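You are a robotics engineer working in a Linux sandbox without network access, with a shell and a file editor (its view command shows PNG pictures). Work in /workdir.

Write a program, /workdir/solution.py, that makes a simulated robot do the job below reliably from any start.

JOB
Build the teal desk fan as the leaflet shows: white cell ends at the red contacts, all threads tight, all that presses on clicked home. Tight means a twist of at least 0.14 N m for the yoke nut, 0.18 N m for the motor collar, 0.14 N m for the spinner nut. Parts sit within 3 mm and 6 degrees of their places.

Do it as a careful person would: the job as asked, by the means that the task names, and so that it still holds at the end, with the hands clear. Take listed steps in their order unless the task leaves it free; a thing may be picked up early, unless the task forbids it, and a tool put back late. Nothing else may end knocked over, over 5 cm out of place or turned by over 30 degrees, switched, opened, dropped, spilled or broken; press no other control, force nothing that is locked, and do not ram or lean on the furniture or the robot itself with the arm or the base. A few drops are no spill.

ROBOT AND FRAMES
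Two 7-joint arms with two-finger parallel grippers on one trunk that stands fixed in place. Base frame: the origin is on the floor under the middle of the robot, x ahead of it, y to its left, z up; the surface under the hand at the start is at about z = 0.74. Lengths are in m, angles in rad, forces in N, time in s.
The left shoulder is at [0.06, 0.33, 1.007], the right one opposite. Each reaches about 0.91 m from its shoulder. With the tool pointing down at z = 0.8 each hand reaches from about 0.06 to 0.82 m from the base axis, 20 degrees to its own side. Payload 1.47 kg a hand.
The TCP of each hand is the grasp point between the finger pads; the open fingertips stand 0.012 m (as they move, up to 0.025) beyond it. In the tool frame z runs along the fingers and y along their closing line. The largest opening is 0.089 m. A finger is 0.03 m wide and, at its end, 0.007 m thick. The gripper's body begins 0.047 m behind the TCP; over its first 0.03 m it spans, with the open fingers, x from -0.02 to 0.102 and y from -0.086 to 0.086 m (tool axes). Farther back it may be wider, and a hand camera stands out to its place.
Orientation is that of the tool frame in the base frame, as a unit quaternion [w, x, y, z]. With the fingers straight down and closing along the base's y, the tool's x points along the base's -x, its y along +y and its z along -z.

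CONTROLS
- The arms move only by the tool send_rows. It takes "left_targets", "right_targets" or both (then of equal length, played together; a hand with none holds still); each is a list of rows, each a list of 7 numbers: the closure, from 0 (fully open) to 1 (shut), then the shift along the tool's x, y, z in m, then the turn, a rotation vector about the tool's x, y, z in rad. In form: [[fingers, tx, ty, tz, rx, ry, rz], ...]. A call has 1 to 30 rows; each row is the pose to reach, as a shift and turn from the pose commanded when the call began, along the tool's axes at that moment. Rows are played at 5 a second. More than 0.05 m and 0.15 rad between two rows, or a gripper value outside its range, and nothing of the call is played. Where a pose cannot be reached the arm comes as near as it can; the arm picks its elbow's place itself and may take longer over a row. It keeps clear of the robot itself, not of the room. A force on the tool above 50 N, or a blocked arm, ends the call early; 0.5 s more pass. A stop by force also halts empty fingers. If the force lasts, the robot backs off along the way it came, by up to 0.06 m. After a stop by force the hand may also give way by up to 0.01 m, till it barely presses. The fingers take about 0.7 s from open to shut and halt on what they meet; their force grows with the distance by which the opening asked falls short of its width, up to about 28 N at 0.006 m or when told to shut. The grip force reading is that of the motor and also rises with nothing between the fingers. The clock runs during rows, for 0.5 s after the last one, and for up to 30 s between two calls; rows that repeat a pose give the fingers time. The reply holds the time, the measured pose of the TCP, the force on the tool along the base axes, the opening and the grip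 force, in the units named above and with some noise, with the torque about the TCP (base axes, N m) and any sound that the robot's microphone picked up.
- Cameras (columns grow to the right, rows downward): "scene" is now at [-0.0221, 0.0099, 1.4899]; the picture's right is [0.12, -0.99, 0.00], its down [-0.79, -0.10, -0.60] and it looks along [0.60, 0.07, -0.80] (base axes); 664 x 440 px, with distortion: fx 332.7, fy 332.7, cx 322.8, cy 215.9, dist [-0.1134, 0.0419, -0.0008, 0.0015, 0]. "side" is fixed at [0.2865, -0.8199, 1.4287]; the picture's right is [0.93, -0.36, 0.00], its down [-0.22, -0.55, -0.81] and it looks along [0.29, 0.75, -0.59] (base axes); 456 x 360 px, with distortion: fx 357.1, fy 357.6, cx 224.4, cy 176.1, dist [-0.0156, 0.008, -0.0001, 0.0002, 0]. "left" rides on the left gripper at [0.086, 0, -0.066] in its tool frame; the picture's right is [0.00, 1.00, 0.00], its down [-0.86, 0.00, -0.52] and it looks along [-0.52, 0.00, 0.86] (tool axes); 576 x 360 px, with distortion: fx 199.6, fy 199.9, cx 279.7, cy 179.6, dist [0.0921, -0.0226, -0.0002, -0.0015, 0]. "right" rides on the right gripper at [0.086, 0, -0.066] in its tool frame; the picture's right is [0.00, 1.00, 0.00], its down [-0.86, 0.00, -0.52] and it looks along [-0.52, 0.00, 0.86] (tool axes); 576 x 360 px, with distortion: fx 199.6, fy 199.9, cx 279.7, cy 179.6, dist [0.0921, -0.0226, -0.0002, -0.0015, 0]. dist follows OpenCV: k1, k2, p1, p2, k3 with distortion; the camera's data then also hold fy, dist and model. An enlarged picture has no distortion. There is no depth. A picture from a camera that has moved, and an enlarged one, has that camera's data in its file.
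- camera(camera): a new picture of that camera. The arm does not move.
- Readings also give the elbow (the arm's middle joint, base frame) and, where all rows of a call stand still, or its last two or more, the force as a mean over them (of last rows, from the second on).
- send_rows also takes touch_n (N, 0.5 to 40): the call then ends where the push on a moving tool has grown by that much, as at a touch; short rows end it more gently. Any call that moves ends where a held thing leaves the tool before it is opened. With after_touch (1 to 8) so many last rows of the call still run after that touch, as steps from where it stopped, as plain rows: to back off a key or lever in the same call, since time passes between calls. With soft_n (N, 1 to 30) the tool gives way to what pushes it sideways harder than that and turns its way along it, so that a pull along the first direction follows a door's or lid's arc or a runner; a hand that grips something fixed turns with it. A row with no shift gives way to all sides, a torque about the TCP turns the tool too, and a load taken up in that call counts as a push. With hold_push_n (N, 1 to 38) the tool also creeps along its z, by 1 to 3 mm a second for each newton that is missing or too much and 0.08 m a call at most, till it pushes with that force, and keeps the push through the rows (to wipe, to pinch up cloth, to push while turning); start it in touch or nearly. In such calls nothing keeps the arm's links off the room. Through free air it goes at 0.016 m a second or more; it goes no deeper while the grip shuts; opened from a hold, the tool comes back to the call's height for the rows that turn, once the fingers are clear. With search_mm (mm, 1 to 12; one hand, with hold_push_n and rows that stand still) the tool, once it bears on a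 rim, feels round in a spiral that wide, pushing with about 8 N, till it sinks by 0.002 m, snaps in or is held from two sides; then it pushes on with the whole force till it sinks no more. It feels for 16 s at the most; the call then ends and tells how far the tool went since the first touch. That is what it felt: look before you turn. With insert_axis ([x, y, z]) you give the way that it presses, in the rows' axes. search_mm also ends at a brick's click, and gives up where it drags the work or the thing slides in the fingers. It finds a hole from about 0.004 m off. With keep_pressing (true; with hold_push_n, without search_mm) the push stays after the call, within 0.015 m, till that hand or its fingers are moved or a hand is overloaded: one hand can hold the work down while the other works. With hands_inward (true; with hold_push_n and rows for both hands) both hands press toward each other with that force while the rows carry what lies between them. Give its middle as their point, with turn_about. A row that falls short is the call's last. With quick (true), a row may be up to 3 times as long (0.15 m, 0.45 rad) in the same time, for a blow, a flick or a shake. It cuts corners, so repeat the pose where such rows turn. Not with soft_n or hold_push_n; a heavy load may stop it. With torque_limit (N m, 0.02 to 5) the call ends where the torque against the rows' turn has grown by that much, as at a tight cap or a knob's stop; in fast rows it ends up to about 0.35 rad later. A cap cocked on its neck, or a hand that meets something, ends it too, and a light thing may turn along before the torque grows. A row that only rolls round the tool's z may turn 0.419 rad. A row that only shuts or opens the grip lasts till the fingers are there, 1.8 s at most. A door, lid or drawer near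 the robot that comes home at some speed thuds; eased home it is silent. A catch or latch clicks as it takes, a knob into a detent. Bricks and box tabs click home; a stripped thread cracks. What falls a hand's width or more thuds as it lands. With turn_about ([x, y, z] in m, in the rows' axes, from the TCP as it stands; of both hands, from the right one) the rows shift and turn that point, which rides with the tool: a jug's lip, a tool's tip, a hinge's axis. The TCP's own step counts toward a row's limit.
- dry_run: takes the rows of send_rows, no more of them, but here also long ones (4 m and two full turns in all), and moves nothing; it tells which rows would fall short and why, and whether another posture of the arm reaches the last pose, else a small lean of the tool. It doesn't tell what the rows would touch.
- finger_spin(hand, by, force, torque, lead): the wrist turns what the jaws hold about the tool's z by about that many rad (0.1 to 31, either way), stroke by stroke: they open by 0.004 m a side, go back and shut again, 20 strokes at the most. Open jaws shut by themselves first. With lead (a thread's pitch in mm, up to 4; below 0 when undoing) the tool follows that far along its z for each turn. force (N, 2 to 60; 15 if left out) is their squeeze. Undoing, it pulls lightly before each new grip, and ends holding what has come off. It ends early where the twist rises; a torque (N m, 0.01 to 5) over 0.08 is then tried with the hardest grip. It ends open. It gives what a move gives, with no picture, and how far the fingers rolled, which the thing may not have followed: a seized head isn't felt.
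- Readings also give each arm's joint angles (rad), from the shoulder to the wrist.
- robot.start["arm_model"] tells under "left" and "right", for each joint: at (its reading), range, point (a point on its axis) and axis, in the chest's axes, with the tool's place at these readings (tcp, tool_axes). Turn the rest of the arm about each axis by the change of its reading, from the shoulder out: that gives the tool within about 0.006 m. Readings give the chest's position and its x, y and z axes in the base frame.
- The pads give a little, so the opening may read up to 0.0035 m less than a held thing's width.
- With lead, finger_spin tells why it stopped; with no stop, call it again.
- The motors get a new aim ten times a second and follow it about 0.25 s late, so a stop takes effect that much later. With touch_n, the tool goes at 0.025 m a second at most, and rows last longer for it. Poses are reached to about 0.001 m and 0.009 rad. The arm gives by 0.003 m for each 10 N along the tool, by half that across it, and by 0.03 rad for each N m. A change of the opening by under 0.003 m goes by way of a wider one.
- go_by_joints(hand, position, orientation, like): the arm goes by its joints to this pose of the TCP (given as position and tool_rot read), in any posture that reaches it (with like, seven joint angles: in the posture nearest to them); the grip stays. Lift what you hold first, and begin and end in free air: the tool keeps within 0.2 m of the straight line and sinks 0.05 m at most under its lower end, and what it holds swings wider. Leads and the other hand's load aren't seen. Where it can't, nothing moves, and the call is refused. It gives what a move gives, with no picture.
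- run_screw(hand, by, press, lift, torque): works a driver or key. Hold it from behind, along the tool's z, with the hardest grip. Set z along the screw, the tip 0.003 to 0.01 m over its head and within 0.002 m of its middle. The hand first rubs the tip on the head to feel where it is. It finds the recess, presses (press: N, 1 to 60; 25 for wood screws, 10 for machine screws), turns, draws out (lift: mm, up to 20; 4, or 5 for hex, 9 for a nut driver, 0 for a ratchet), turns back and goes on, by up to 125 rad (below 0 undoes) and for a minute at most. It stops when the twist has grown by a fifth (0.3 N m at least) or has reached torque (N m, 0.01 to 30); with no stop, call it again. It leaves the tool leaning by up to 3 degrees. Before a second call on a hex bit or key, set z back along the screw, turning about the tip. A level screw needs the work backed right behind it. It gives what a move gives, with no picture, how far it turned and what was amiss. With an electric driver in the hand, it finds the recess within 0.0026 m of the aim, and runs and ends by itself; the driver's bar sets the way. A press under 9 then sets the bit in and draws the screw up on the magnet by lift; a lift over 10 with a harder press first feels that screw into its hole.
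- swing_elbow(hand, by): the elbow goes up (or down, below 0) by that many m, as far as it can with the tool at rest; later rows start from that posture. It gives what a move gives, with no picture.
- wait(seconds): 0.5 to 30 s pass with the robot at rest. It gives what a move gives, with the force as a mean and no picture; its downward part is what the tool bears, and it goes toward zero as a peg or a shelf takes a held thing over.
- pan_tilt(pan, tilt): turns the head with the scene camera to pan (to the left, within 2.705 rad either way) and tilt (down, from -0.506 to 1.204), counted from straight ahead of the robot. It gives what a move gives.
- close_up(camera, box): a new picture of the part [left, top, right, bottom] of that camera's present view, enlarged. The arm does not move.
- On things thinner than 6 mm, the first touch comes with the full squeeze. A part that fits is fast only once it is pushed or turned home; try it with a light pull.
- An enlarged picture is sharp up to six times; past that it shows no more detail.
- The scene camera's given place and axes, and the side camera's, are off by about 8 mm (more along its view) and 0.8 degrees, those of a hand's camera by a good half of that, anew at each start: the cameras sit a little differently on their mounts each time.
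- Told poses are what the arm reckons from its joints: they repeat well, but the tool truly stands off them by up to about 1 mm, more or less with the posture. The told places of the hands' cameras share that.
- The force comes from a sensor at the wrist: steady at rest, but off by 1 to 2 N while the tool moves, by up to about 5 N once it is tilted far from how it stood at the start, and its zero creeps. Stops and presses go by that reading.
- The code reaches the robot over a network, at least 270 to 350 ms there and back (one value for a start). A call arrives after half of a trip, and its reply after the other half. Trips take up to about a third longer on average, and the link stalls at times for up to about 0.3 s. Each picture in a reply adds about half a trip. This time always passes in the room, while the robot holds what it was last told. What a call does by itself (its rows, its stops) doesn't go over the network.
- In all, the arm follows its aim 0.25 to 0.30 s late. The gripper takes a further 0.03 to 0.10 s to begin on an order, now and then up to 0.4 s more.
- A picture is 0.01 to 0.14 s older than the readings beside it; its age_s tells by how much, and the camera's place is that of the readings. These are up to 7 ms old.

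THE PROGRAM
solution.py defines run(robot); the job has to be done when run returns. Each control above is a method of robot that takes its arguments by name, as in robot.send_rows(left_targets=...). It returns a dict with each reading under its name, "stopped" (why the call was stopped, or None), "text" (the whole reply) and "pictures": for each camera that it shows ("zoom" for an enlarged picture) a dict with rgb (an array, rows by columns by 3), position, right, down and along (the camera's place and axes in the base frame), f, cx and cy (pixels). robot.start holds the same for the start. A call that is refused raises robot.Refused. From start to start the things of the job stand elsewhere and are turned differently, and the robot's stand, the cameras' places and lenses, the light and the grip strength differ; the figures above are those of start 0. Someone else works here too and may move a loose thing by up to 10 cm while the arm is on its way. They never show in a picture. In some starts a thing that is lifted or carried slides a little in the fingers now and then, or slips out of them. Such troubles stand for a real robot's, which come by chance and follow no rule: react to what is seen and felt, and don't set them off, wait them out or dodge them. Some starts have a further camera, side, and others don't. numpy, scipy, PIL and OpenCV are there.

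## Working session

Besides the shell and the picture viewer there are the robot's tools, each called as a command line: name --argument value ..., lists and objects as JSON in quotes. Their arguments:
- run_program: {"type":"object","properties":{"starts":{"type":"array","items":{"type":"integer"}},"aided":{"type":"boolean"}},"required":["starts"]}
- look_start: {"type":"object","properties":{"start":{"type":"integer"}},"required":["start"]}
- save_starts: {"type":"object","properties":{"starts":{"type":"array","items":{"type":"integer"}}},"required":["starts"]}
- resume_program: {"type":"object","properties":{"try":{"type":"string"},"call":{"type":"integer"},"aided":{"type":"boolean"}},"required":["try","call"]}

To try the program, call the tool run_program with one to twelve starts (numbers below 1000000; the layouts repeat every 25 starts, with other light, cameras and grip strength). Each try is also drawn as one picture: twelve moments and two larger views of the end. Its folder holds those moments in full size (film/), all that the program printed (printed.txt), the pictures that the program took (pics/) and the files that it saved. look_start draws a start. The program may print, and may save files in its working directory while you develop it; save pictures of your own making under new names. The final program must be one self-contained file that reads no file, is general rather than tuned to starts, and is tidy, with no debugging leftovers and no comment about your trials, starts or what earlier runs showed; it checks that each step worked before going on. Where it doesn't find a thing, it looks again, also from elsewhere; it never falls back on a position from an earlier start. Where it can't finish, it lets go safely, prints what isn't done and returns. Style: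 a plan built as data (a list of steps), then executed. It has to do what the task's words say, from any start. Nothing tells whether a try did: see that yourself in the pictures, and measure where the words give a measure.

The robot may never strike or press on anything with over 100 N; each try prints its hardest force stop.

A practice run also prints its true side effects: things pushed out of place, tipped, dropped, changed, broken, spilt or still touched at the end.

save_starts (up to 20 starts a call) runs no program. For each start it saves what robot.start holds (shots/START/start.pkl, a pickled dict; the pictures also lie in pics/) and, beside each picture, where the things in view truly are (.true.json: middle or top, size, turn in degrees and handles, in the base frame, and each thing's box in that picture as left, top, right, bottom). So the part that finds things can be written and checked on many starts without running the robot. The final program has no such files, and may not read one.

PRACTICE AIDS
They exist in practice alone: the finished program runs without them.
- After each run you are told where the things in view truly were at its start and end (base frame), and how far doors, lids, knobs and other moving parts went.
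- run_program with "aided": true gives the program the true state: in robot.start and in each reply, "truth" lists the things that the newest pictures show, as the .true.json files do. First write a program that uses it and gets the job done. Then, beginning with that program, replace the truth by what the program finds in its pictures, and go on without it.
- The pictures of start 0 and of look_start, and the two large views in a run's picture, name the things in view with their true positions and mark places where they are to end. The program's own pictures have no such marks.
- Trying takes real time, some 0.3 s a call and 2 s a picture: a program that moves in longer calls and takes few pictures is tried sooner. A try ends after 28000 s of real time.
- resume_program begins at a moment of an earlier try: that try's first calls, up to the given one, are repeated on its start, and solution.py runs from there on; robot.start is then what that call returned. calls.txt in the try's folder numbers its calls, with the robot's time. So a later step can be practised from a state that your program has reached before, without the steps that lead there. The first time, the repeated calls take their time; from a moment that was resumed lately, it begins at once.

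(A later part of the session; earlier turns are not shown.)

```bash
cd /workdir/src; cat handler.py
```

```text
# --------------------------------------------------------------------------
# Handling: getting about, picking up, setting down
# --------------------------------------------------------------------------

SIDES = (0.0, 0.9, -0.9)


class Handler:
    def __init__(self, robot):
        self.world = World()
        self.eyes = Eyes(robot, self.world)
        self.arms = [Arm(robot, "left"), Arm(robot, "right")]
        self.site = np.array([0.41, 0.0, TABLE_Z])
        self.failed = []

    # Getting about

    @staticmethod
    def lifted(arm, T, level):
        """The pose raised to a level, and drawn in or straightened as far as the arm needs."""
        T = raised(T, max(0.0, level - T[2, 3]))
        inward, upright = (arm.shoulder - T[:3, 3]) * (1, 1, 0), rotvec(inv(T) @ tool_down(0, 0, 0, heading_of(T)))
        ways = (way for k in range(20) for way in (shifted(T, inward * 0.02 * k), T @ pose(rotvec=upright * 0.05 * k)))
        return next((way for way in ways if arm.solve(way) is not None), None)

    def passable(self, arm, start, end, need):
        """Whether the way by the joints from start to end keeps clear of everything."""
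        load, but = ((arm.held.shape, arm.hold), [arm.held]) if arm.held else (None, [])
        first, last = (self.world.room(arm, arm.links(q)[0], arm.gap, but, load, q) for q in (start, end))
        count = int(max(np.abs(end - start)[:6].max() / 0.035, abs(end[6] - start[6]) / 0.15)) + 2
        for q in np.linspace(start, end, count + 1)[1:-1]:
            for thing, distance in self.world.room(arm, arm.links(q)[0], arm.gap, but, load, q).items():
                if distance < max(0, min(need, first.get(thing, FAR) - 1.5 * MM, last.get(thing, FAR) - 1.5 * MM)):
                    return False
        return True

    def route(self, arm, goal, need):
        """Stops on a clear way to a goal that lie above its ends, as low as will do."""
        for level in (0, 0.83, 0.86, 0.89, 0.92, 0.95, 0.98, 1.02, 1.06, 1.12, 1.2):
            up, over = (self.lifted(arm, T, level) if level > T[2, 3] + 0.01 else None for T in (arm.pose, goal))
            for stops in ([over], [up], [up, over]) if level else ([],):
                if any(T is None or self.room_now(arm, T) < need for T in stops):
                    continue
                joints = [arm.joints] + [arm.solve(T) for T in stops + [goal]]
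                if all(self.passable(arm, a, b, need) for a, b in zip(joints, joints[1:])):
                    return stops + [goal]
        return None

    def way_out(self, arm, start, joints, need=8 * MM):
        """Stops, found by steps at random, that lead from start to where the arm can swing to its rest."""
        chance, ways, rest = np.random.default_rng(0), [([], start, joints)], arm.solve(arm.rest)
        if self.passable(arm, joints, rest, need):
            return []
        for _ in range(300):
            way, T, joints = ways[int(len(ways) * chance.random() ** 2)]
            size = chance.uniform(0.02, 0.12)
            stop = shifted(backed(T, size * chance.random()), size * (UP + chance.normal(size=3)) / 2)
            stop = stop @ pose(rotvec=1.5 * size * chance.normal(size=3))
            there = arm.solve(stop)
            if self.room_now(arm, stop) > max(0, min(need, self.room_now(arm, T))) and self.passable(arm, joints, there, need):
                if self.passable(arm, there, rest, need):
                    return way + [stop]
                ways.append((way + [stop], stop, there))
        raise Trouble(f"the {arm.side} arm has no clear way")

    def room_now(self, arm, T, gap=None):
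        load, but = ((arm.held.shape, arm.hold), [arm.held]) if arm.held else (None, [])
        return self.world.least_room(arm, T, gap or arm.gap, but, load)

    def draw_clear(self, arm):
        """Lifts a hand straight up from between things."""
        heights = np.arange(0, 0.14, 0.015)
        height = next((h for h in heights if self.room_now(arm, raised(arm.aim, h)) > 8 * MM), 0)
        if height:
            self.check(arm, arm.follow(raised(arm.aim, height)))

    def open_up(self, arm):
        """Opens an empty hand fully if there is room."""
        if not arm.held and arm.closure and self.room_now(arm, arm.pose, OPEN) > 8 * MM:
            arm.follow(OPEN)

    def travel(self, arm, goal):
        """Brings a hand to a pose in free air by a clear way, with the other arm out of its way."""
        for other in self.arms:
            if other is not arm and goal is not arm.rest:
                self.park(other)
        if arm.solve(goal) is None:
            raise Trouble(f"the {arm.side} arm cannot reach its next place")
        self.draw_clear(arm)
        stops = self.route(arm, goal, 0.02) or self.route(arm, goal, 0.008)
        if not stops:
            stops = self.way_out(arm, arm.pose, arm.joints) + [arm.rest]
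            stops += [] if goal is arm.rest else self.way_out(arm, goal, arm.solve(goal))[::-1] + [goal]
        for T in stops:
            self.check(arm, arm.swing(T))
        self.open_up(arm)

    def park(self, arm):
        if norm(arm.pose[:3, 3] - arm.rest[:3, 3]) > 0.02:
            self.travel(arm, arm.rest)

    def park_both(self):
        for arm in self.arms:
            self.park(arm)

    @staticmethod
    def check_hold(arm, reply):
        """Raises Trouble if the part has left the hand."""
        if arm.held and (arm.gap < arm.width - 4.5 * MM or "left the tool" in str(reply["stopped"])):
            part, arm.held = arm.held, None
            part.lose(arm.pose[:3, 3])
            raise Trouble(f"the {part.name} has slipped out of the fingers")

    def check(self, arm, reply):
        """Raises Trouble if the part has left the hand or a move was cut short."""
        self.check_hold(arm, reply)
        if reply["stopped"]:
            raise Trouble(f"the {arm.side} arm was stopped: {reply['stopped']}")

    # The hand cameras

    def calibrate(self, arm, part):
        pictures = []
        self.park(next(other for other in self.arms if other is not arm))
        toward = math.atan2(*(part.middle - arm.shoulder)[1::-1])
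        for roll, ahead, aside in ((-2.4, 0.05, 0.0), (-0.8, 0.02, 0.05), (0.8, 0.07, -0.05), (2.4, 0.03, 0.0)):
            T = tool_down(*part.middle[:2], TABLE_Z + 0.14, toward + roll * arm.sign) @ pose((ahead - 0.05, aside, 0))
            views = (self.lifted(arm, T, TABLE_Z + height) for height in (0.14, 0.17, 0.2))
            T = next((T for T in views if T is not None and self.world.least_room(arm, T, OPEN) > 0.015), None)
            if T is not None:
                self.travel(arm, T)
                pictures.append(arm.photo(bounds(part.shape, part.pose, part.doubt + 0.015)))
        self.eyes.calibrate(arm, part, pictures)
        self.eyes.glance(arm.photo(), self.world.seen_from_afar())

    # Picking up

    def reachable(self, parts, grasps):
        """Those of grasps(arm, part) that an arm can reach, whatever stands in their way, unless they failed twice."""
        for arm, part in itertools.product(self.arms, parts):
            for grasp in grasps(arm, part) if arm.sign * part.middle[1] > -0.14 and arm.calibrated else ():
                joints = arm.solve(grasp.tool)
                lookout = None if joints is None else arm.solve(grasp.lookout)
                if lookout is not None and abs(joints[6] - lookout[6]) < 1 and grasp.width + grasp.slack < OPEN:
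                    grasp.cost += 0.1 * joints[6] ** 2 + 0.3 * abs(joints[4]) + 5 * max(0, 0.8 - joints[3])
                    failures = sum(grasp.resembles(other) for other in self.failed)
                    grasp.cost += 2 * norm(grasp.tool[:2, 3] - arm.shoulder[:2]) + 4 * failures
                    if failures < 2:
                        yield grasp

    def hindrances(self, grasp):
        """What is in the way of a grasp; sets how far the fingers open for it, and adds the cost of a tight fit."""
        arm, part, movable = grasp.arm, grasp.part, set(self.world.loose()) - {grasp.part}
        for spare, need, cost in ((8, 2, 0.0), (4, 2, 0.5), (2.2, 2, 1.5), (1.5, -0.5, 6.0)):
            grasp.gap, least = min(OPEN, grasp.width + grasp.slack + 2 * spare * MM), {}
            stops = [(backed(grasp.tool, back), grasp.gap) for back in (0, 0.025, 0.05)]
            for stop in stops + [(grasp.lookout, OPEN), (raised(grasp.tool, 0.02), grasp.width, [part])]:
                for thing, distance in self.world.room(arm, *stop).items():
                    if thing in self.world.kit(part):
                        distance += thing.doubt + 2 * MM
                    if thing or distance < 2 * MM:
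                        least[thing] = min(least.get(thing, FAR), distance if thing else -FAR)
                blocking = {thing for thing, distance in least.items() if distance < need * MM}
                if not blocking <= movable:
                    break
            if not blocking:
                grasp.cost += cost + 1.5 * ramp(min([FAR] + [least[thing] for thing in least if thing is not part]), 0.015, 0)
                break
        return blocking

    def best_grasp(self, grasps):
        best = None
        for grasp in sorted(grasps, key=lambda grasp: grasp.cost):
            if best and grasp.cost >= best.cost:
                break
            if not self.hindrances(grasp) and (not best or grasp.cost < best.cost):
                best = grasp
        return best

    def look_at(self, arm, part):
        """Measures a loose part from where the hand is."""
        picture = arm.photo(bounds(part.shape, part.pose, part.doubt + 0.035))
        if not part.fallen:
            radius = 1.5 * part.doubt + 8 * MM
            sight = self.eyes.spot(part, picture, radius)
            if (part.unsure or sight.score < LIKELY) and not part.aslant:
                sight = self.eyes.spot(part, picture, radius + 8 * MM, any_way=True)
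            if sight.score < LIKELY and sight.agreement * sight.share < 0.65:
                part.lose()
                raise Trouble(f"the {part.name} is not where it was seen")
            self.eyes.settle(part, sight.pose)
            part.unsure, part.aslant = False, part.shape is CELL and self.world.on_rack(part.pose)
        self.eyes.glance(picture, self.world.seen_from_afar())
        if part.aslant:
            here = arm.aim
            aside = max((here @ pose((0, 0.05 * k, -0.01)) for k in BOTH), key=lambda T: self.world.least_room(arm, T, OPEN))
            self.check(arm, arm.follow(aside))
            sight = self.eyes.triangulate(part, [picture, arm.photo(bounds(part.shape, part.pose, 0.02))])
            self.check(arm, arm.follow(here))
            part.pose, part.doubt = sight.pose, 0.0
            if part.fallen and sight.score + sight.agreement < CONVINCING - 0.25:
                part.lose()
                raise Trouble(f"the {part.name} does not lie as it seemed to")

    def pick(self, options):
        """Picks a part up by the best of the grasps that options() gives, as seen from close by."""
        grasp = self.best_grasp(options())
        for _ in range(4):
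            if grasp is None:
                return None
            arm, part, lookout = grasp.arm, grasp.part, grasp.lookout
            self.failed.append(grasp)
            self.travel(arm, lookout)
            self.look_at(arm, part)
            self.failed.pop()
            grasps = list(options())
            for other in grasps:
                turn = norm(rotvec(inv(lookout) @ other.tool))
                other.near = other.arm is arm and other.part is part and turn < 0.5 and norm((other.lookout - lookout)[:3, 3]) < 0.04
                other.cost += turn if other.near else 3
            grasp = self.best_grasp(grasps)
            if grasp and grasp.near:
                self.failed.append(grasp)
                self.take(grasp)
                self.failed.pop()
                self.check(arm, arm.follow(raised(arm.aim, 0.025)))
                return arm
        return None

    def take(self, grasp):
        """Brings the fingers down round a part and shuts them."""
        arm, part = grasp.arm, grasp.part
        stopped = arm.follow(grasp.gap, backed(grasp.tool, grasp.depth + 8 * MM), touch_n=7)["stopped"]
        if not stopped:
            picture = self.eyes.among_others(part, arm.photo(bounds(part.shape, part.pose, 0.015)))
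            sight = fit(part.shape, [picture], part.pose, on_level(part.shape, 2 * MM, 0.02, part.pose), 2 * MM)
            trace("last look", part.name, sight.agreement, sight.share, sight.values * 1000, sight, picture, part.shape)
            if sight.agreement < 0.3:
                arm.follow(grasp.lookout, OPEN)
                part.doubt = 0.03
                raise Trouble(f"the {part.name} is no longer under the hand")
            stopped = arm.follow(grasp.tool, touch_n=7)["stopped"] or arm.follow(0.0)["stopped"]
        trace("shut", part.name, arm.gap * 1000, grasp.width * 1000, arm.force, stopped)
        if stopped or not -4 * MM < arm.gap - grasp.width < grasp.slack + 1.5 * MM:
            arm.follow(grasp.gap, grasp.lookout, OPEN)
            part.doubt, part.unsure = 0.01, True
            raise Trouble(f"the fingers did not get the {part.name}")
        arm.held, arm.hold, arm.width = part, inv(arm.pose) @ grasp.tool @ grasp.hold, grasp.width
        arm.hold[1, 3] = grasp.hold[1, 3]
        part.unsure, part.aslant, part.fallen = part.fallen or toppled(part.pose), False, False

    def feel(self, arm):
        """Looks how the part sits in the fingers: as it was taken, unless it has clearly slid, turned or swung."""
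        part, shape = arm.held, arm.held.shape
        picture = arm.photo(bounds(shape, arm.pose @ arm.hold, 12 * MM))
        T, pads = arm.pose @ arm.hold, arm.pose @ pose((0, 0, fingertip(arm.width) - 5 * MM))
        spin, upright = 0.004 * bool(shape.period), flat(*pads[:3, 3], heading_of(pads))
        lower = raised(T, -2.5 * MM)
        sights = [(0.0, fit(shape, [picture], T, (2 * MM, 0.6 * MM, 0.3 * MM, 0.001, 0.003, spin), 2 * MM, pads)),
                  (0.12, fit_widely(shape, picture, lower, (0.3 * MM, 0.6 * MM, 2.5 * MM, 0.001, 0.003, spin), upright)),
                  (0.33, fit_widely(shape, picture, lower, (2 * MM, 0.6 * MM, 2 * MM, 0.002, 0.08, 2 * spin), pads))]
        if shape in HELD_BY_A_ROUND:
            sights.append((0.18, fit_widely(shape, picture, T, (2 * MM, 0.6 * MM, 2 * MM, 0.002, 0.003, 0.05), pads)))
        ratings = [(sight.agreement > AGREED) * (sight.agreement - handicap) for handicap, sight in sights]
        sight = sights[np.argmax(ratings)][1]
        trace("held", part.name, ("firm", "SUNK", "SWUNG", "TURNED")[np.argmax(ratings)], *(one.agreement for _, one in sights),
              twist(inv(pads) @ sight.pose @ inv(T) @ pads) * 1000, sight, picture, shape)
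        if sight.agreement > AGREED:
            arm.hold = inv(arm.pose) @ sight.pose
        if shape is DRUM:
            picture.screen(DRUM, sight.pose)
            spokes = fit_widely(SPOKES, picture, sight.pose, on_level(SPOKES, 0.3 * MM, 0.04), sight.pose)
            trace("spokes", spokes.agreement, math.degrees(spokes.values[5]))
            arm.hold = arm.hold @ flat(yaw=spokes.values[5] * (spokes.agreement > AGREED))

    # Finding what is lost

    def two_views(self, centre, radius, side):
        """Two pictures of a place, from above and a hand's width apart; none if no hand can get there."""
        for arm in sorted((arm for arm in self.arms if arm.calibrated), key=lambda arm: norm(arm.shoulder - centre)):
            toward = math.atan2(*(centre - arm.shoulder)[1::-1])
            for turn, height, lean in itertools.product((side, 0), radius + np.array([0.14, 0.18, 0.22, 0.28]), (0.45, 0.65, 0.9)):
                T = tool_down(*centre, toward + turn, lean)
                T = shifted(T, -T[:3, :3] @ (arm.mount[:3, 3] + arm.mount[:3, 2] * height))
                first, second = (T @ pose((0, 0.045 * k, 0)) for k in BOTH)
                room = min(self.world.least_room(arm, at, OPEN) for at in (first, T, second))
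                if room > 0.015 and self.route(arm, first, 0.008):
                    region = np.vstack([grid(centre + UP * rise, radius + 0.02, radius / 3) for rise in (0, 0.05)])
                    self.travel(arm, first)
                    picture = arm.photo(region)
                    self.check(arm, arm.follow(second))
                    return [picture, arm.photo(region)]
        return []

    def leads(self, part):
        """Where a lost part may be, the likeliest first: each a centre, a radius, a side to look from and a cone."""
        shape, floor = part.shape, self.world.places(0.01)
        large = [other.middle for other in self.world.standing([self.world.leaflet]) if other.shape.radius > 0.065]
        near = max(large, key=lambda middle: middle[2], default=self.site) if part.last_seen is None else part.last_seen
        everywhere = np.vstack([floor + UP * shape.middle[2], self.world.nooks(shape, floor, 0.01)])
        changed = [(cone.within(everywhere), cone) for cone in part.cones]
        changed = sorted((item for item in changed if len(item[0])), key=lambda item: norm((item[0].mean(0) - near)[:2]))
        for side, (places, cone) in itertools.product(SIDES, changed):
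            radius = max(norm(np.ptp(places[:, :2], axis=0)) / 2, shape.radius) + 0.015
            yield (places.min(0) + places.max(0)) / 2, radius, side, cone
        self.park_both()
        side, seen = SIDES[part.searches % len(SIDES)], []
        for sight in self.eyes.candidates(part, self.eyes.overview(), self.world.places(1.5 * coarseness(shape)))[:3]:
            trace("candidate", part.name, sight.score, apply(sight.pose, shape.middle), tilt_of(sight.pose))
            if sight.score > 0.5:
                yield apply(sight.pose, shape.middle), 0.03 + shape.radius, side, Cone()
        for places in ([near], large, self.world.places(0.17) + (0.07, 0.07, 0)):
            for place in sorted(places, key=lambda place: norm(place - near)):
                if all(norm((place - other)[:2]) > 0.04 for other in seen):
                    seen.append(place)
                    yield np.r_[place[:2], TABLE_Z], 0.12, side, Cone()

    def find(self, part):
        """Looks for a lost part, from afar and then from close by."""
        if not any(arm.calibrated for arm in self.arms):
            return self.eyes.survey()
        for centre, radius, side, cone in self.leads(part):
            pictures = self.two_views(centre, min(radius, 0.16), side)
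            trace("VIEWS", part.name, centre, radius, cone, pictures)
            if pictures:
                self.eyes.glance(pictures[0], [other for other in self.world.loose() if not other.fallen], 0.025)
                if any(look(part, pictures, centre, radius, cone) for look in (self.eyes.on_mat, self.eyes.on_things)):
                    return

    # Setting down

    def let_go(self, arm, T, spare=5 * MM):
        """Opens the fingers a little and draws them off the part, which is left at T."""
        part, arm.held = arm.held, None
        part.pose, part.doubt, part.pixel = T, 0.0, None
        back = fingertip(arm.width) - apply(arm.hold, part.shape.corners)[:, 2].min() + 0.025
        self.check(arm, arm.follow(min(OPEN, max(arm.width, arm.gap) + 2 * spare), backed(arm.aim, back)))
        self.open_up(arm)

    @staticmethod
    def releasing(arm, T):
        """The tool pose that puts the held part at T, or as near above it as the hand can come."""
        tool = T @ inv(arm.hold)
        lowest = min(hand_corners(tool, gap)[:, 2].min() for gap in (arm.width, min(OPEN, arm.width + 0.01)))
        return raised(tool, max(0.0, TABLE_Z + MM - lowest))

    def set_down(self, arm, T):
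        """Sets what the hand holds on the bench at T."""
        self.travel(arm, raised(self.releasing(arm, T), 0.025))
        self.feel(arm)
        tool = self.releasing(arm, T)
        if not arm.follow(raised(tool, 0.02), raised(tool, 5 * MM), touch_n=6)["stopped"]:
            arm.follow(raised(tool, -7 * MM), touch_n=3, step=3 * MM)
        trace("set down", (arm.pose - tool)[:3, 3] * 1000, arm.force)
        part = arm.held
        if (arm.pose - tool)[2, 3] > 4.5 * MM:
            self.world.taken.append(T[:3, 3])
            self.check(arm, arm.follow(raised(tool, 0.04)))
            raise Trouble(f"something lies under the {part.name}")
        self.let_go(arm, T)
        part.unsure |= toppled(T)
        part.doubt = 0.012 if part.unsure else 3 * MM

    def handy(self, part, T):
        """Whether a hand could take the part that is now held again from T, to fit it or to stand it up."""
        part.pose, part.doubt = T, 5 * MM
        grasps = righting_grasps if toppled(T) else functools.partial(named_grasps, grips=FITTING_GRIPS[part.shape])
        return any(not self.hindrances(grasp) for grasp in self.reachable([part], grasps))

    def resting_place(self, arm, rest=None):
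        """A free place on the bench for what the hand holds, lying like rest, from which a hand can take it again."""
        part = arm.held
        if rest is None:
            rest = arm.pose @ arm.hold
            rest = rest if toppled(rest) and part.shape is not CELL else np.eye(4)
        rest = grounded(part.shape, rest)
        places = self.world.places(0.02)
        reach = np.linalg.norm(places[:, :2] - arm.shoulder[:2], axis=1)
        radius = np.linalg.norm(apply(rest, part.shape.corners)[:, :2], axis=1).max()
        free = self.world.free_floor(places, [part]) - radius
        off_site = np.linalg.norm(places - self.site, axis=1) - radius
        cost = np.abs(reach - 0.5) + 4 * np.maximum(0, 0.07 - free) + 3 * np.maximum(0, 0.2 - off_site)
        cost += 0.3 * np.linalg.norm(places - arm.pose[:3, 3], axis=1) + np.maximum(0, -arm.sign * places[:, 1])
        usable = (free > 0.02) & (off_site > 0.12) & (reach > 0.33) & (reach < 0.68)
        heading = heading_of(rest @ inv(arm.hold))
        for place in places[usable][np.argsort(cost[usable])][:200:2]:
            toward = math.atan2(*(place - arm.shoulder)[1::-1])
            for turn in (0, 0.5, -0.5, 1.2, -1.2, 2.0, -2.0, 2.7, -2.7):
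                T = flat(*place, toward + turn - heading) @ rest
                tool = self.releasing(arm, T)
                rooms = (self.world.room(arm, at, OPEN, [part]) for at in (tool, raised(tool, 0.02), backed(tool, 0.06)))
                clear = all(distance > (0.015 if thing else 0) for room in rooms for thing, distance in room.items())
                if clear and self.handy(part, T):
                    return T
        raise Trouble(f"there is no free place for the {part.name}")

    def stand_up(self, part):
        """Turns a toppled part back by a quarter turn, if a hand can get at it for that."""
        arm = self.pick(lambda: self.reachable([part], righting_grasps))
        if arm:
            lean = max(RIGHTING_LEANS, key=lambda lean: abs(lean - lean_of(arm.pose)))
            rest = tool_down(0, 0, 0, 0, lean) @ arm.hold
            self.set_down(arm, self.resting_place(arm, rest if toppled(rest) else np.eye(4)))
        return arm

    def fetch(self, part, depth=0):
        """Brings a part that is too far off or hemmed in to a free place, after whatever is in the way."""
        def options(awkward=True):
            return self.reachable([part], functools.partial(fetching_grasps, awkward=awkward))

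        arm = self.pick(functools.partial(options, awkward=False))
        if not arm:
            self.park_both()
            self.eyes.check_leaflet()
            arm = self.pick(options)
        if arm:
            return self.set_down(arm, self.resting_place(arm))
        loose = set(self.world.loose()) - {part}
        blocking = [things for things in map(self.hindrances, sorted(options(), key=lambda grasp: grasp.cost)) if things <= loose]
        if not blocking or depth > 1:
            raise Trouble(f"the {part.name} cannot be reached")
        for other in min(blocking, key=len):
            self.fetch(other, depth + 1)
```

```bash
cd /workdir/src; cat builder.py
```

```text
# --------------------------------------------------------------------------
# Building the fan
# --------------------------------------------------------------------------

SEATED = 3 * MM
SQUARE = math.radians(1.0)
MISSES = [flat_mm(1.3 * x, 1.3 * y) for x, y in ((0, 0), (-1, 0), (1, 0), (-2, 0), (0, 1), (0, -1), (2, 0))]


@dataclass(frozen=True)
class Thread:
    """A nut first bears start above its place and is down after about so many turns; the hand turns by stroke."""
    start: float = 0.0
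    turns: float = 0.0
    stroke: float = 0.0
    torque: float = 0.0


@dataclass(frozen=True, eq=False)
class Step:
    """What is done with which part, the part that it goes on, and its place there.

    It first meets its host entry above that place. From view (back, up) the hand's camera sees both.
    It is pressed with up to force; to let go, each finger opens by spare. The camera keeps to the given sides.
    """
    title: str
    action: str
    shape: Shape = None
    host: str = None
    place: np.ndarray = None
    entry: float = 0.0
    view: tuple = (0.0, 0.03)
    force: float = 4.0
    click: bool = False
    spare: float = 4 * MM
    thread: Thread = Thread()
    sides: tuple = None


class Builder(Handler):
    def __init__(self, robot):
        super().__init__(robot)
        self.robot, self.done = robot, set()

    def carry_out(self, step):
        """Tries a step, afresh after any trouble; tells whether it is done."""
        for _ in range(10):
            try:
                if self.done:
                    self.recover(step)
                getattr(self, step.action)(step)
            except (Trouble, self.robot.Refused) as trouble:
                print(f"{step.title}: {trouble}")
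                trace("TROUBLE", trouble)
            if step in self.done:
                return True
        return False

    def recover(self, step):
        """Frees the hands, finds what is lost, and takes what has fallen onto other things off them."""
        for arm in self.arms:
            if arm.held:
                self.set_down(arm, self.resting_place(arm))
            self.open_up(arm)
        self.park_both()
        cones, ready = self.eyes.changes(), any(arm.calibrated for arm in self.arms)
        for part in self.world.parts.values():
            needed = part.shape is step.shape
            if part.pose is None and part.searches < ready + 3 * needed:
                part.cones += cones * (part.searches == 0)
                self.find(part)
                part.searches += 1
            if part.pose is None and needed:
                raise Trouble(f"the {part.name} is nowhere to be seen")
        for part in self.world.loose():
            if part.fallen:
                self.fetch(part)

    def clear_hands(self):
        """Puts down what a hand holds, and takes the hands away."""
        for arm in self.arms:
            for _ in range(3):
                try:
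                    if arm.held:
                        self.set_down(arm, self.resting_place(arm))
                    self.park(arm)
                    break
                except (Trouble, self.robot.Refused) as trouble:
                    print(f"clearing the {arm.side} hand: {trouble}")

    # Getting ready

    def survey(self, step):
        self.world.bench = flat(0.62, 0, TABLE_Z)
        for arm in self.arms:
            self.check(arm, arm.swing(arm.rest))
        self.eyes.find_bench()
        self.eyes.survey()
        self.done.add(step)

    def in_the_way(self, base, T):
        box = np.array([[BASE.corners.min(0), BASE.corners.max(0)]])
        return [part for part, gap in self.world.gaps(T, box, [base]).items() if gap + part.doubt < 0.022]

    def choose_site(self, base):
        """A place for the base that both arms reach, away from the bench's edge and with little on it."""
        def cost(T):
            edge = apply(inv(self.world.bench), T[:3, 3])[0] - BENCH.corners[:, 0].min()
            things = sum(100 if part.shape is RACK else 1 for part in self.in_the_way(base, T))
            things += sum(100 * (norm(place - T[:3, 3]) < 0.06) for place in self.world.taken)
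            return things + 25 * max(0, 0.19 - edge) + 60 * norm((T[:3, 3] - (0.41, 0, TABLE_Z)) * (1, 1.3, 1)) ** 2

        return min((flat(*place, -math.pi / 2) for place in grid((0.41, 0, TABLE_Z), 0.12, 0.015)), key=cost)

    def set_up(self, step):
        """Stands the base where both hands can work on it."""
        base = self.world.parts["base"]
        first, second = sorted(self.arms, key=lambda arm: norm(arm.shoulder - base.middle))
        if not first.calibrated:
            self.calibrate(first, base)
        if norm(base.pose[:3, 3] - self.site) > 0.02 or abs(yaw_of(base.pose) + math.pi / 2) > 0.1:
            T = self.choose_site(base)
            self.site = T[:3, 3]
            trace("site", self.site, [part.name for part in self.in_the_way(base, T)])
            if not second.calibrated and second.sign * base.middle[1] > -0.1:
                self.calibrate(second, base)
            for part in self.in_the_way(base, T):
                self.fetch(part)
            self.set_down(self.bring(step, T), T)
        for arm in self.arms:
            if not arm.calibrated:
                self.calibrate(arm, base)
        base.fitted = True
        self.done.add(step)

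    # Bringing a part

    def placings(self, arm, step, hold, width, T):
        """Costs and poses like T at which a hand can put a part so held, cheapest first."""
        found, alike = [], [part for part in self.world.loose() if part.shape is step.shape]
        for like in likenesses(step.shape, T):
            tool = like @ inv(hold)
            if step.sides and min(abs(wrap(yaw_of(inv(T) @ tool) - math.radians(side))) for side in step.sides) > 0.14:
                continue
            joints = arm.solve(tool)
            if joints is not None:
                room = self.world.room(arm, tool, min(OPEN, width + 4 * MM), alike)
                if min(distance + (thing.doubt if thing else FAR) for thing, distance in room.items()) > -0.5 * MM:
                    found.append((0.1 * joints[6] ** 2 + 0.3 * abs(yaw_of(tool)), like))
        return sorted(found, key=lambda item: item[0])

    def fitting_grasps(self, parts, step, T):
        """Grasps with an upright hand after which the part can be put at T."""
        costs = {}
        upright = [part for part in parts if not toppled(part.pose)]
        for grasp in self.reachable(upright, functools.partial(named_grasps, grips=FITTING_GRIPS[step.shape])):
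            arm, key = grasp.arm, (grasp.arm, grasp.hold.tobytes())
            if key not in costs:
                costs[key] = [cost for cost, _ in self.placings(arm, step, grasp.hold, grasp.width, T)]
            if costs[key]:
                grasp.cost += costs[key][0] + 0.5 * (norm(arm.pose[:3, 3] - arm.rest[:3, 3]) < 0.02)
                yield grasp

    def bring(self, step, T):
        """Picks up the step's part so that it can be put at T, after fetching it or standing it up if need be."""
        for _ in range(7):
            parts = [part for part in self.world.loose() if part.shape is step.shape]
            arm = self.pick(lambda: self.fitting_grasps(parts, step, T))
            if arm:
                return arm
            part = min(parts, key=lambda part: toppled(part.pose) + min(norm(part.middle - arm.shoulder) for arm in self.arms))
            if not (toppled(part.pose) and self.stand_up(part)):
                self.fetch(part)
        raise Trouble(f"the {step.title} cannot be taken up")

    # Putting a part in

    def sight_up(self, arm, step):
        """Looks at the part in the hand and at its place; gives the part's pose at that place."""
        part, host = arm.held, self.world.parts[step.host]
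        placings = self.placings(arm, step, arm.hold, arm.width, host.pose @ step.place)
        if not placings:
            raise Trouble(f"the {part.name} is not held so that it can be put in")
        like = placings[0][1]
        place = inv(host.pose) @ like
        self.travel(arm, like @ inv(arm.hold) @ pose((-step.view[0], 0, -step.entry - step.view[1])))
        self.feel(arm)
        picture = arm.photo(bounds(host.shape, host.pose, 10 * MM))
        picture.screen(part.shape, arm.pose @ arm.hold)
        sight = self.eyes.locate(host, picture)
        if sight.agreement < AGREED - 0.1:
            self.set_down(arm, self.resting_place(arm))
            self.park(arm)
            self.eyes.find_fan()
            raise Trouble(f"the {host.name} is not where it was")
        self.world.move_fan(host, sight.pose)
        return host.pose @ place

    def offers(self, step):
        """Lowers the step's part onto its place; each further time it is lifted and aimed a little differently."""
        arm, tried = self.bring(step, self.world.parts[step.host].pose @ step.place), []
        for _ in MISSES:
            T = self.sight_up(arm, step) @ flat(yaw=step.thread.stroke / 2)
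            goal = max((T @ inv(arm.hold) @ miss for miss in MISSES),
                       key=lambda aim: min([0.9 * MM] + [norm((aim - other)[:3, 3]) for other in tried]))
            tried.append(goal)
            above = raised(goal, step.entry + 0.6 * step.view[1])
            self.check(arm, arm.follow(above, raised(goal, step.entry + 4 * MM)))
            arm.tare()
            heights = [step.thread.start + k * MM for k in (5.7, 4.2, 3.2, 2.2)]
            reply = arm.follow(*(raised(goal, h) for h in heights if h < step.entry + 4 * MM), touch_n=3, step=2 * MM)
            trace("lower", (arm.pose - goal)[:3, 3] * 1000, arm.force, arm.sounds, reply["stopped"])
            self.check_hold(arm, reply)
            yield arm, T, goal
            trace("NOT HOME", (arm.pose - goal)[2, 3] * 1000, arm.sounds)
            self.check(arm, arm.follow(raised(arm.aim, (above - arm.aim)[2, 3])))
        raise Trouble(f"the {arm.held.name} does not go home")

    def press(self, arm, goal, force, click=False):
        """Presses down little by little, up to a force or a click; gives the height above the goal."""
        for _ in range(60):
            height = (arm.pose - goal)[2, 3]
            if arm.push > force or height < -SEATED or click and arm.clicked and height < SEATED:
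                break
            self.check(arm, arm.follow(raised(arm.aim, -0.7 * MM - 0.1 * MM * max(0, arm.push))))
            trace("press", (arm.aim - goal)[2, 3] * 1000, (arm.pose - goal)[:3, 3] * 1000, arm.force, arm.sounds)
        trace("height", height * 1000)
        return height

    def holds_fast(self, arm):
        """Tries with a light pull whether the part has caught."""
        here = arm.eased
        arm.follow(*[raised(here, 2.5 * MM)] * 3)
        fast = arm.push < -2.2
        trace("pull", arm.push, (arm.pose - here)[2, 3] * 1000, arm.sounds)
        arm.follow(here)
        return fast

    def finish(self, arm, step, T):
        """Lets go of the part at T and looks that it has stayed there."""
        part = arm.held
        arm.follow(arm.eased)
        part.fitted = True
        self.done.add(step)
        self.let_go(arm, T, step.spare)
        sight = self.eyes.locate(part, arm.photo(bounds(part.shape, T, 15 * MM)))
        trace("after", part.name, twist(inv(self.world.parts[step.host].pose) @ sight.pose) * 1000, arm.sounds)
        if sight.agreement > AGREED and norm((sight.pose - T)[:3, 3]) < 5 * MM:
            part.pose = sight.pose
        elif sight.agreement < AGREED - 0.25:
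            self.done.remove(step)
            part.lose()
            raise Trouble(f"the {part.name} has not stayed in its place")

    def put_in(self, step):
        """Lays a part into its place, and presses it until it clicks if it is one that does."""
        for arm, T, goal in self.offers(step):
            height = self.press(arm, goal, step.force, step.click)
            if height < SEATED and (arm.clicked or self.holds_fast(arm) if step.click else height > -SEATED):
                return self.finish(arm, step, T)

    # Threads

    def stroke(self, arm, T, angle):
        """Turns the nut in the hand about the axis of T; tells how far it went before the twist rose."""
        start = arm.aim
        on_axis = norm((T - start)[:2, 3]) < 0.1 * MM and tilt_of(start @ DOWN) < 1e-4
        turns = [angle] if on_axis else np.linspace(0, angle, int(angle / 0.13) + 2)[1:]
        reply = arm.follow(*(turned_about(T, -turn, start) for turn in turns), torque_limit=0.09)
        trace("stroke", angle, (arm.pose @ arm.hold - T)[:3, 3] * 1000, arm.force, arm.twist, arm.gap * 1000, arm.sounds, reply["stopped"])
        self.check_hold(arm, reply)
        return yaw_of(inv(start) @ arm.pose) if reply["stopped"] else angle

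    def grip_anew(self, arm, grip):
        """Opens the fingers, turns the hand back to the pose grip, and bears lightly on the nut again."""
        back = grip @ flat(yaw=yaw_of(inv(grip) @ arm.aim))
        self.check_hold(arm, arm.follow(arm.eased, arm.width + 8 * MM, back, grip, 0.0, raised(grip, -1.2 * MM)))

    def tighten(self, arm, stroke, torque):
        """Turns on slowly until the twist reaches the torque; tells whether it does so within the stroke."""
        for _ in range(int(stroke / 0.84)):
            if arm.twist > torque - 0.02:
                return True
            on = raised(arm.aim, -1.5 * MM * (arm.push < 5)) @ flat(yaw=0.84)
            reply = arm.follow(on, roll=0.035, torque_limit=torque - arm.twist)
            trace("tighten", torque, yaw_of(inv(on) @ arm.pose) + 0.84, arm.push, arm.twist, arm.gap * 1000, arm.sounds, reply["stopped"])
            if "torque" in str(reply["stopped"]):
                return True
            self.check(arm, reply)
        return False

    def run_down(self, arm, thread, T):
        """Turns a nut stroke by stroke, and gently where it is due to be down; tells whether it is tight.

        It aims well over the torque asked for, and less far over it if the fingers slip on the nut.
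        """
        grip = tool_down(*T[:2, 3], arm.pose[2, 3], heading_of(arm.aim))
        left, margin = thread.turns * 2 * math.pi - 0.5, 0.065
        while left > -(thread.turns + 1) * math.pi:
            height, angle = arm.pose[2, 3], min(left, thread.stroke) if left > 0 else thread.stroke
            turned = self.stroke(arm, T, angle)
            left -= max(turned, 0.1)
            grip = raised(grip, arm.pose[2, 3] - height)
            self.grip_anew(arm, grip)
            if turned < angle or -0.11 < left <= 0:
                if self.tighten(arm, thread.stroke, thread.torque + margin):
                    return True
                left, margin = left - thread.stroke, max(0.035, margin - 0.015)
                self.grip_anew(arm, grip)
        return False

    def screw_on(self, step):
        """Sets a nut on its thread, runs it down and tightens it."""
        for arm, T, goal in self.offers(step):
            if self.press(arm, goal, 3) < step.thread.start + SEATED:
                if self.run_down(arm, step.thread, T):
                    return self.finish(arm, step, T)
                if self.holds_fast(arm):
                    print(f"Not done: the {step.title} is on its thread but does not get tight.")
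                    return self.finish(arm, step, T)

    def yoke_askew(self, clips):
        """How far the yoke is turned on the shell, as the scene camera shows it by its clips."""
        shell, axis = self.world.parts["shell"], self.world.parts["yoke"].pose
        self.park_both()
        picture = self.eyes.scene.photo(np.vstack([bounds(part.shape, part.pose, 0.02) for part in self.world.fan()]))
        starts = (turned_about(axis, turn, shell.pose) for turn in np.arange(-0.75, 0.2, 0.15))
        seen = max((self.eyes.locate(shell, picture, T) for T in starts), key=lambda sight: sight.agreement)
        if seen.agreement < AGREED - 0.1:
            return 0.0
        self.world.move_fan(shell, turned_about(axis, yaw_of(inv(shell.pose) @ seen.pose), shell.pose))
        first, second = (self.eyes.locate(clip, picture, seen.pose @ inv(shell.pose) @ clip.pose) for clip in clips)
        x, y = (inv(seen.pose) @ (first.pose - second.pose))[:2, 3]
        return wrap(math.atan2(y, x), math.pi) if min(first.agreement, second.agreement) > AGREED - 0.1 else 0.0

    def square_up(self, step):
        """Tightening turns the yoke in its play. The fingers, shutting round a clip, bring it back."""
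        yoke, clips = self.world.parts["yoke"].pose, [part for part in self.world.fan() if part.shape is CLIP]
        for _ in range(3):
            askew = self.yoke_askew(clips)
            trace("askew", math.degrees(askew))
            if abs(askew) < SQUARE:
                break
            grasps = self.reachable(clips, functools.partial(named_grasps, grips=FITTING_GRIPS[CLIP]))
            outer = [grasp for grasp in grasps if norm((grasp.tool - yoke)[:2, 3]) > norm((grasp.part.pose - yoke)[:2, 3])]
            grasp = min(outer, key=lambda grasp: grasp.cost)
            arm, clip, gap = grasp.arm, grasp.part, grasp.width + 18 * MM
            self.travel(arm, grasp.lookout)
            sight = self.eyes.locate(clip, arm.photo(bounds(CLIP, clip.pose, 0.02)))
            if sight.agreement < AGREED:
                raise Trouble(f"the {clip.name} is not where it was")
            square = turned_about(yoke, -askew, sight.pose)
            tool, clip.pose = square @ inv(clip.pose) @ grasp.tool, square
            self.check(arm, arm.follow(gap, backed(tool, grasp.depth + 8 * MM)))
            if not arm.follow(tool, touch_n=5)["stopped"]:
                arm.follow(grasp.width - 3 * MM, tool, tool)
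                trace("squared", arm.gap * 1000, arm.force, arm.sounds)
            self.check(arm, arm.follow(gap, backed(tool, grasp.depth + 0.025)))
        self.done.add(step)


# --------------------------------------------------------------------------
# The plan, in the leaflet's order
# --------------------------------------------------------------------------

PLAN = [
    Step("survey of the bench", "survey"),
    Step("base", "set_up", BASE),
    *(Step("weight", "put_in", WEIGHT, "base", flat_mm(51.8 * k, 14, 4), 8 * MM, spare=1.7 * MM) for k in BOTH),
    *(Step("cell", "put_in", CELL, "base", flat_mm(0, y, 7.6), 14 * MM, force=22, click=True, spare=1.7 * MM)
      for y in CELL_ROWS),
    Step("dial board", "put_in", BOARD, "base", flat_mm(0, -42, 8), 6 * MM, force=14, click=True),
    Step("shell", "put_in", SHELL, "base", flat_mm(0, 0, 7), 37 * MM, (0.09, 0.03), force=14, click=True),
    *(Step("knob", "put_in", KNOB, "shell", flat_mm(22 * k, -42, 28), 13 * MM, force=6, click=True) for k in BOTH),
    Step("yoke", "put_in", YOKE, "shell", flat_mm(0, 14, 27.3), 24 * MM),
    Step("yoke nut", "screw_on", NUT, "shell", flat_mm(0, 14, 32.9), 18 * MM, sides=(90, 270),
         thread=Thread(start=8 * MM, turns=6, stroke=1.7, torque=0.14)),
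    Step("drum", "put_in", DRUM, "yoke", flat_mm(0, 0, 65.8), 47 * MM, (0.05, 0.02)),
    *(Step("clip", "put_in", CLIP, "yoke", flat_mm(76 * k, 0, 105.5), 9 * MM, force=10, click=True) for k in BOTH),
    Step("motor", "put_in", MOTOR, "drum", flat_mm(0, 0, 3.5), 18 * MM, (0.0, 0.04)),
    Step("motor collar", "screw_on", COLLAR, "motor", flat_mm(0, 0, 9.8), 46 * MM, (0.02, 0.02),
         thread=Thread(start=6.5 * MM, turns=3, stroke=2.8, torque=0.18)),
    Step("impeller", "put_in", IMPELLER, "motor", flat_mm(0, 0, 27.5), 29 * MM, (0.06, 0.03)),
    Step("spinner nut", "screw_on", SPINNER, "motor", flat_mm(0, 0, 46.5), 10 * MM,
         thread=Thread(start=5.5 * MM, turns=6, stroke=2.8, torque=0.14)),
    Step("yoke square on the shell", "square_up"),
    Step("grille", "put_in", GRILLE, "drum", flat_mm(0, 0, 47.5), 18 * MM, (0.07, 0.03), force=14, click=True),
    Step("cap", "put_in", CAP, "grille", flat_mm(0, 0, 26.2), 7 * MM, force=10, click=True),
]


def run(robot):
    builder = Builder(robot)
    try:
        for step in PLAN:
            if not builder.carry_out(step):
                break
    finally:
        builder.clear_hands()
        missing = [step.title for step in PLAN if step not in builder.done]
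        print("Not done: " + ", ".join(missing) + "." if missing else "All steps are done.")
```

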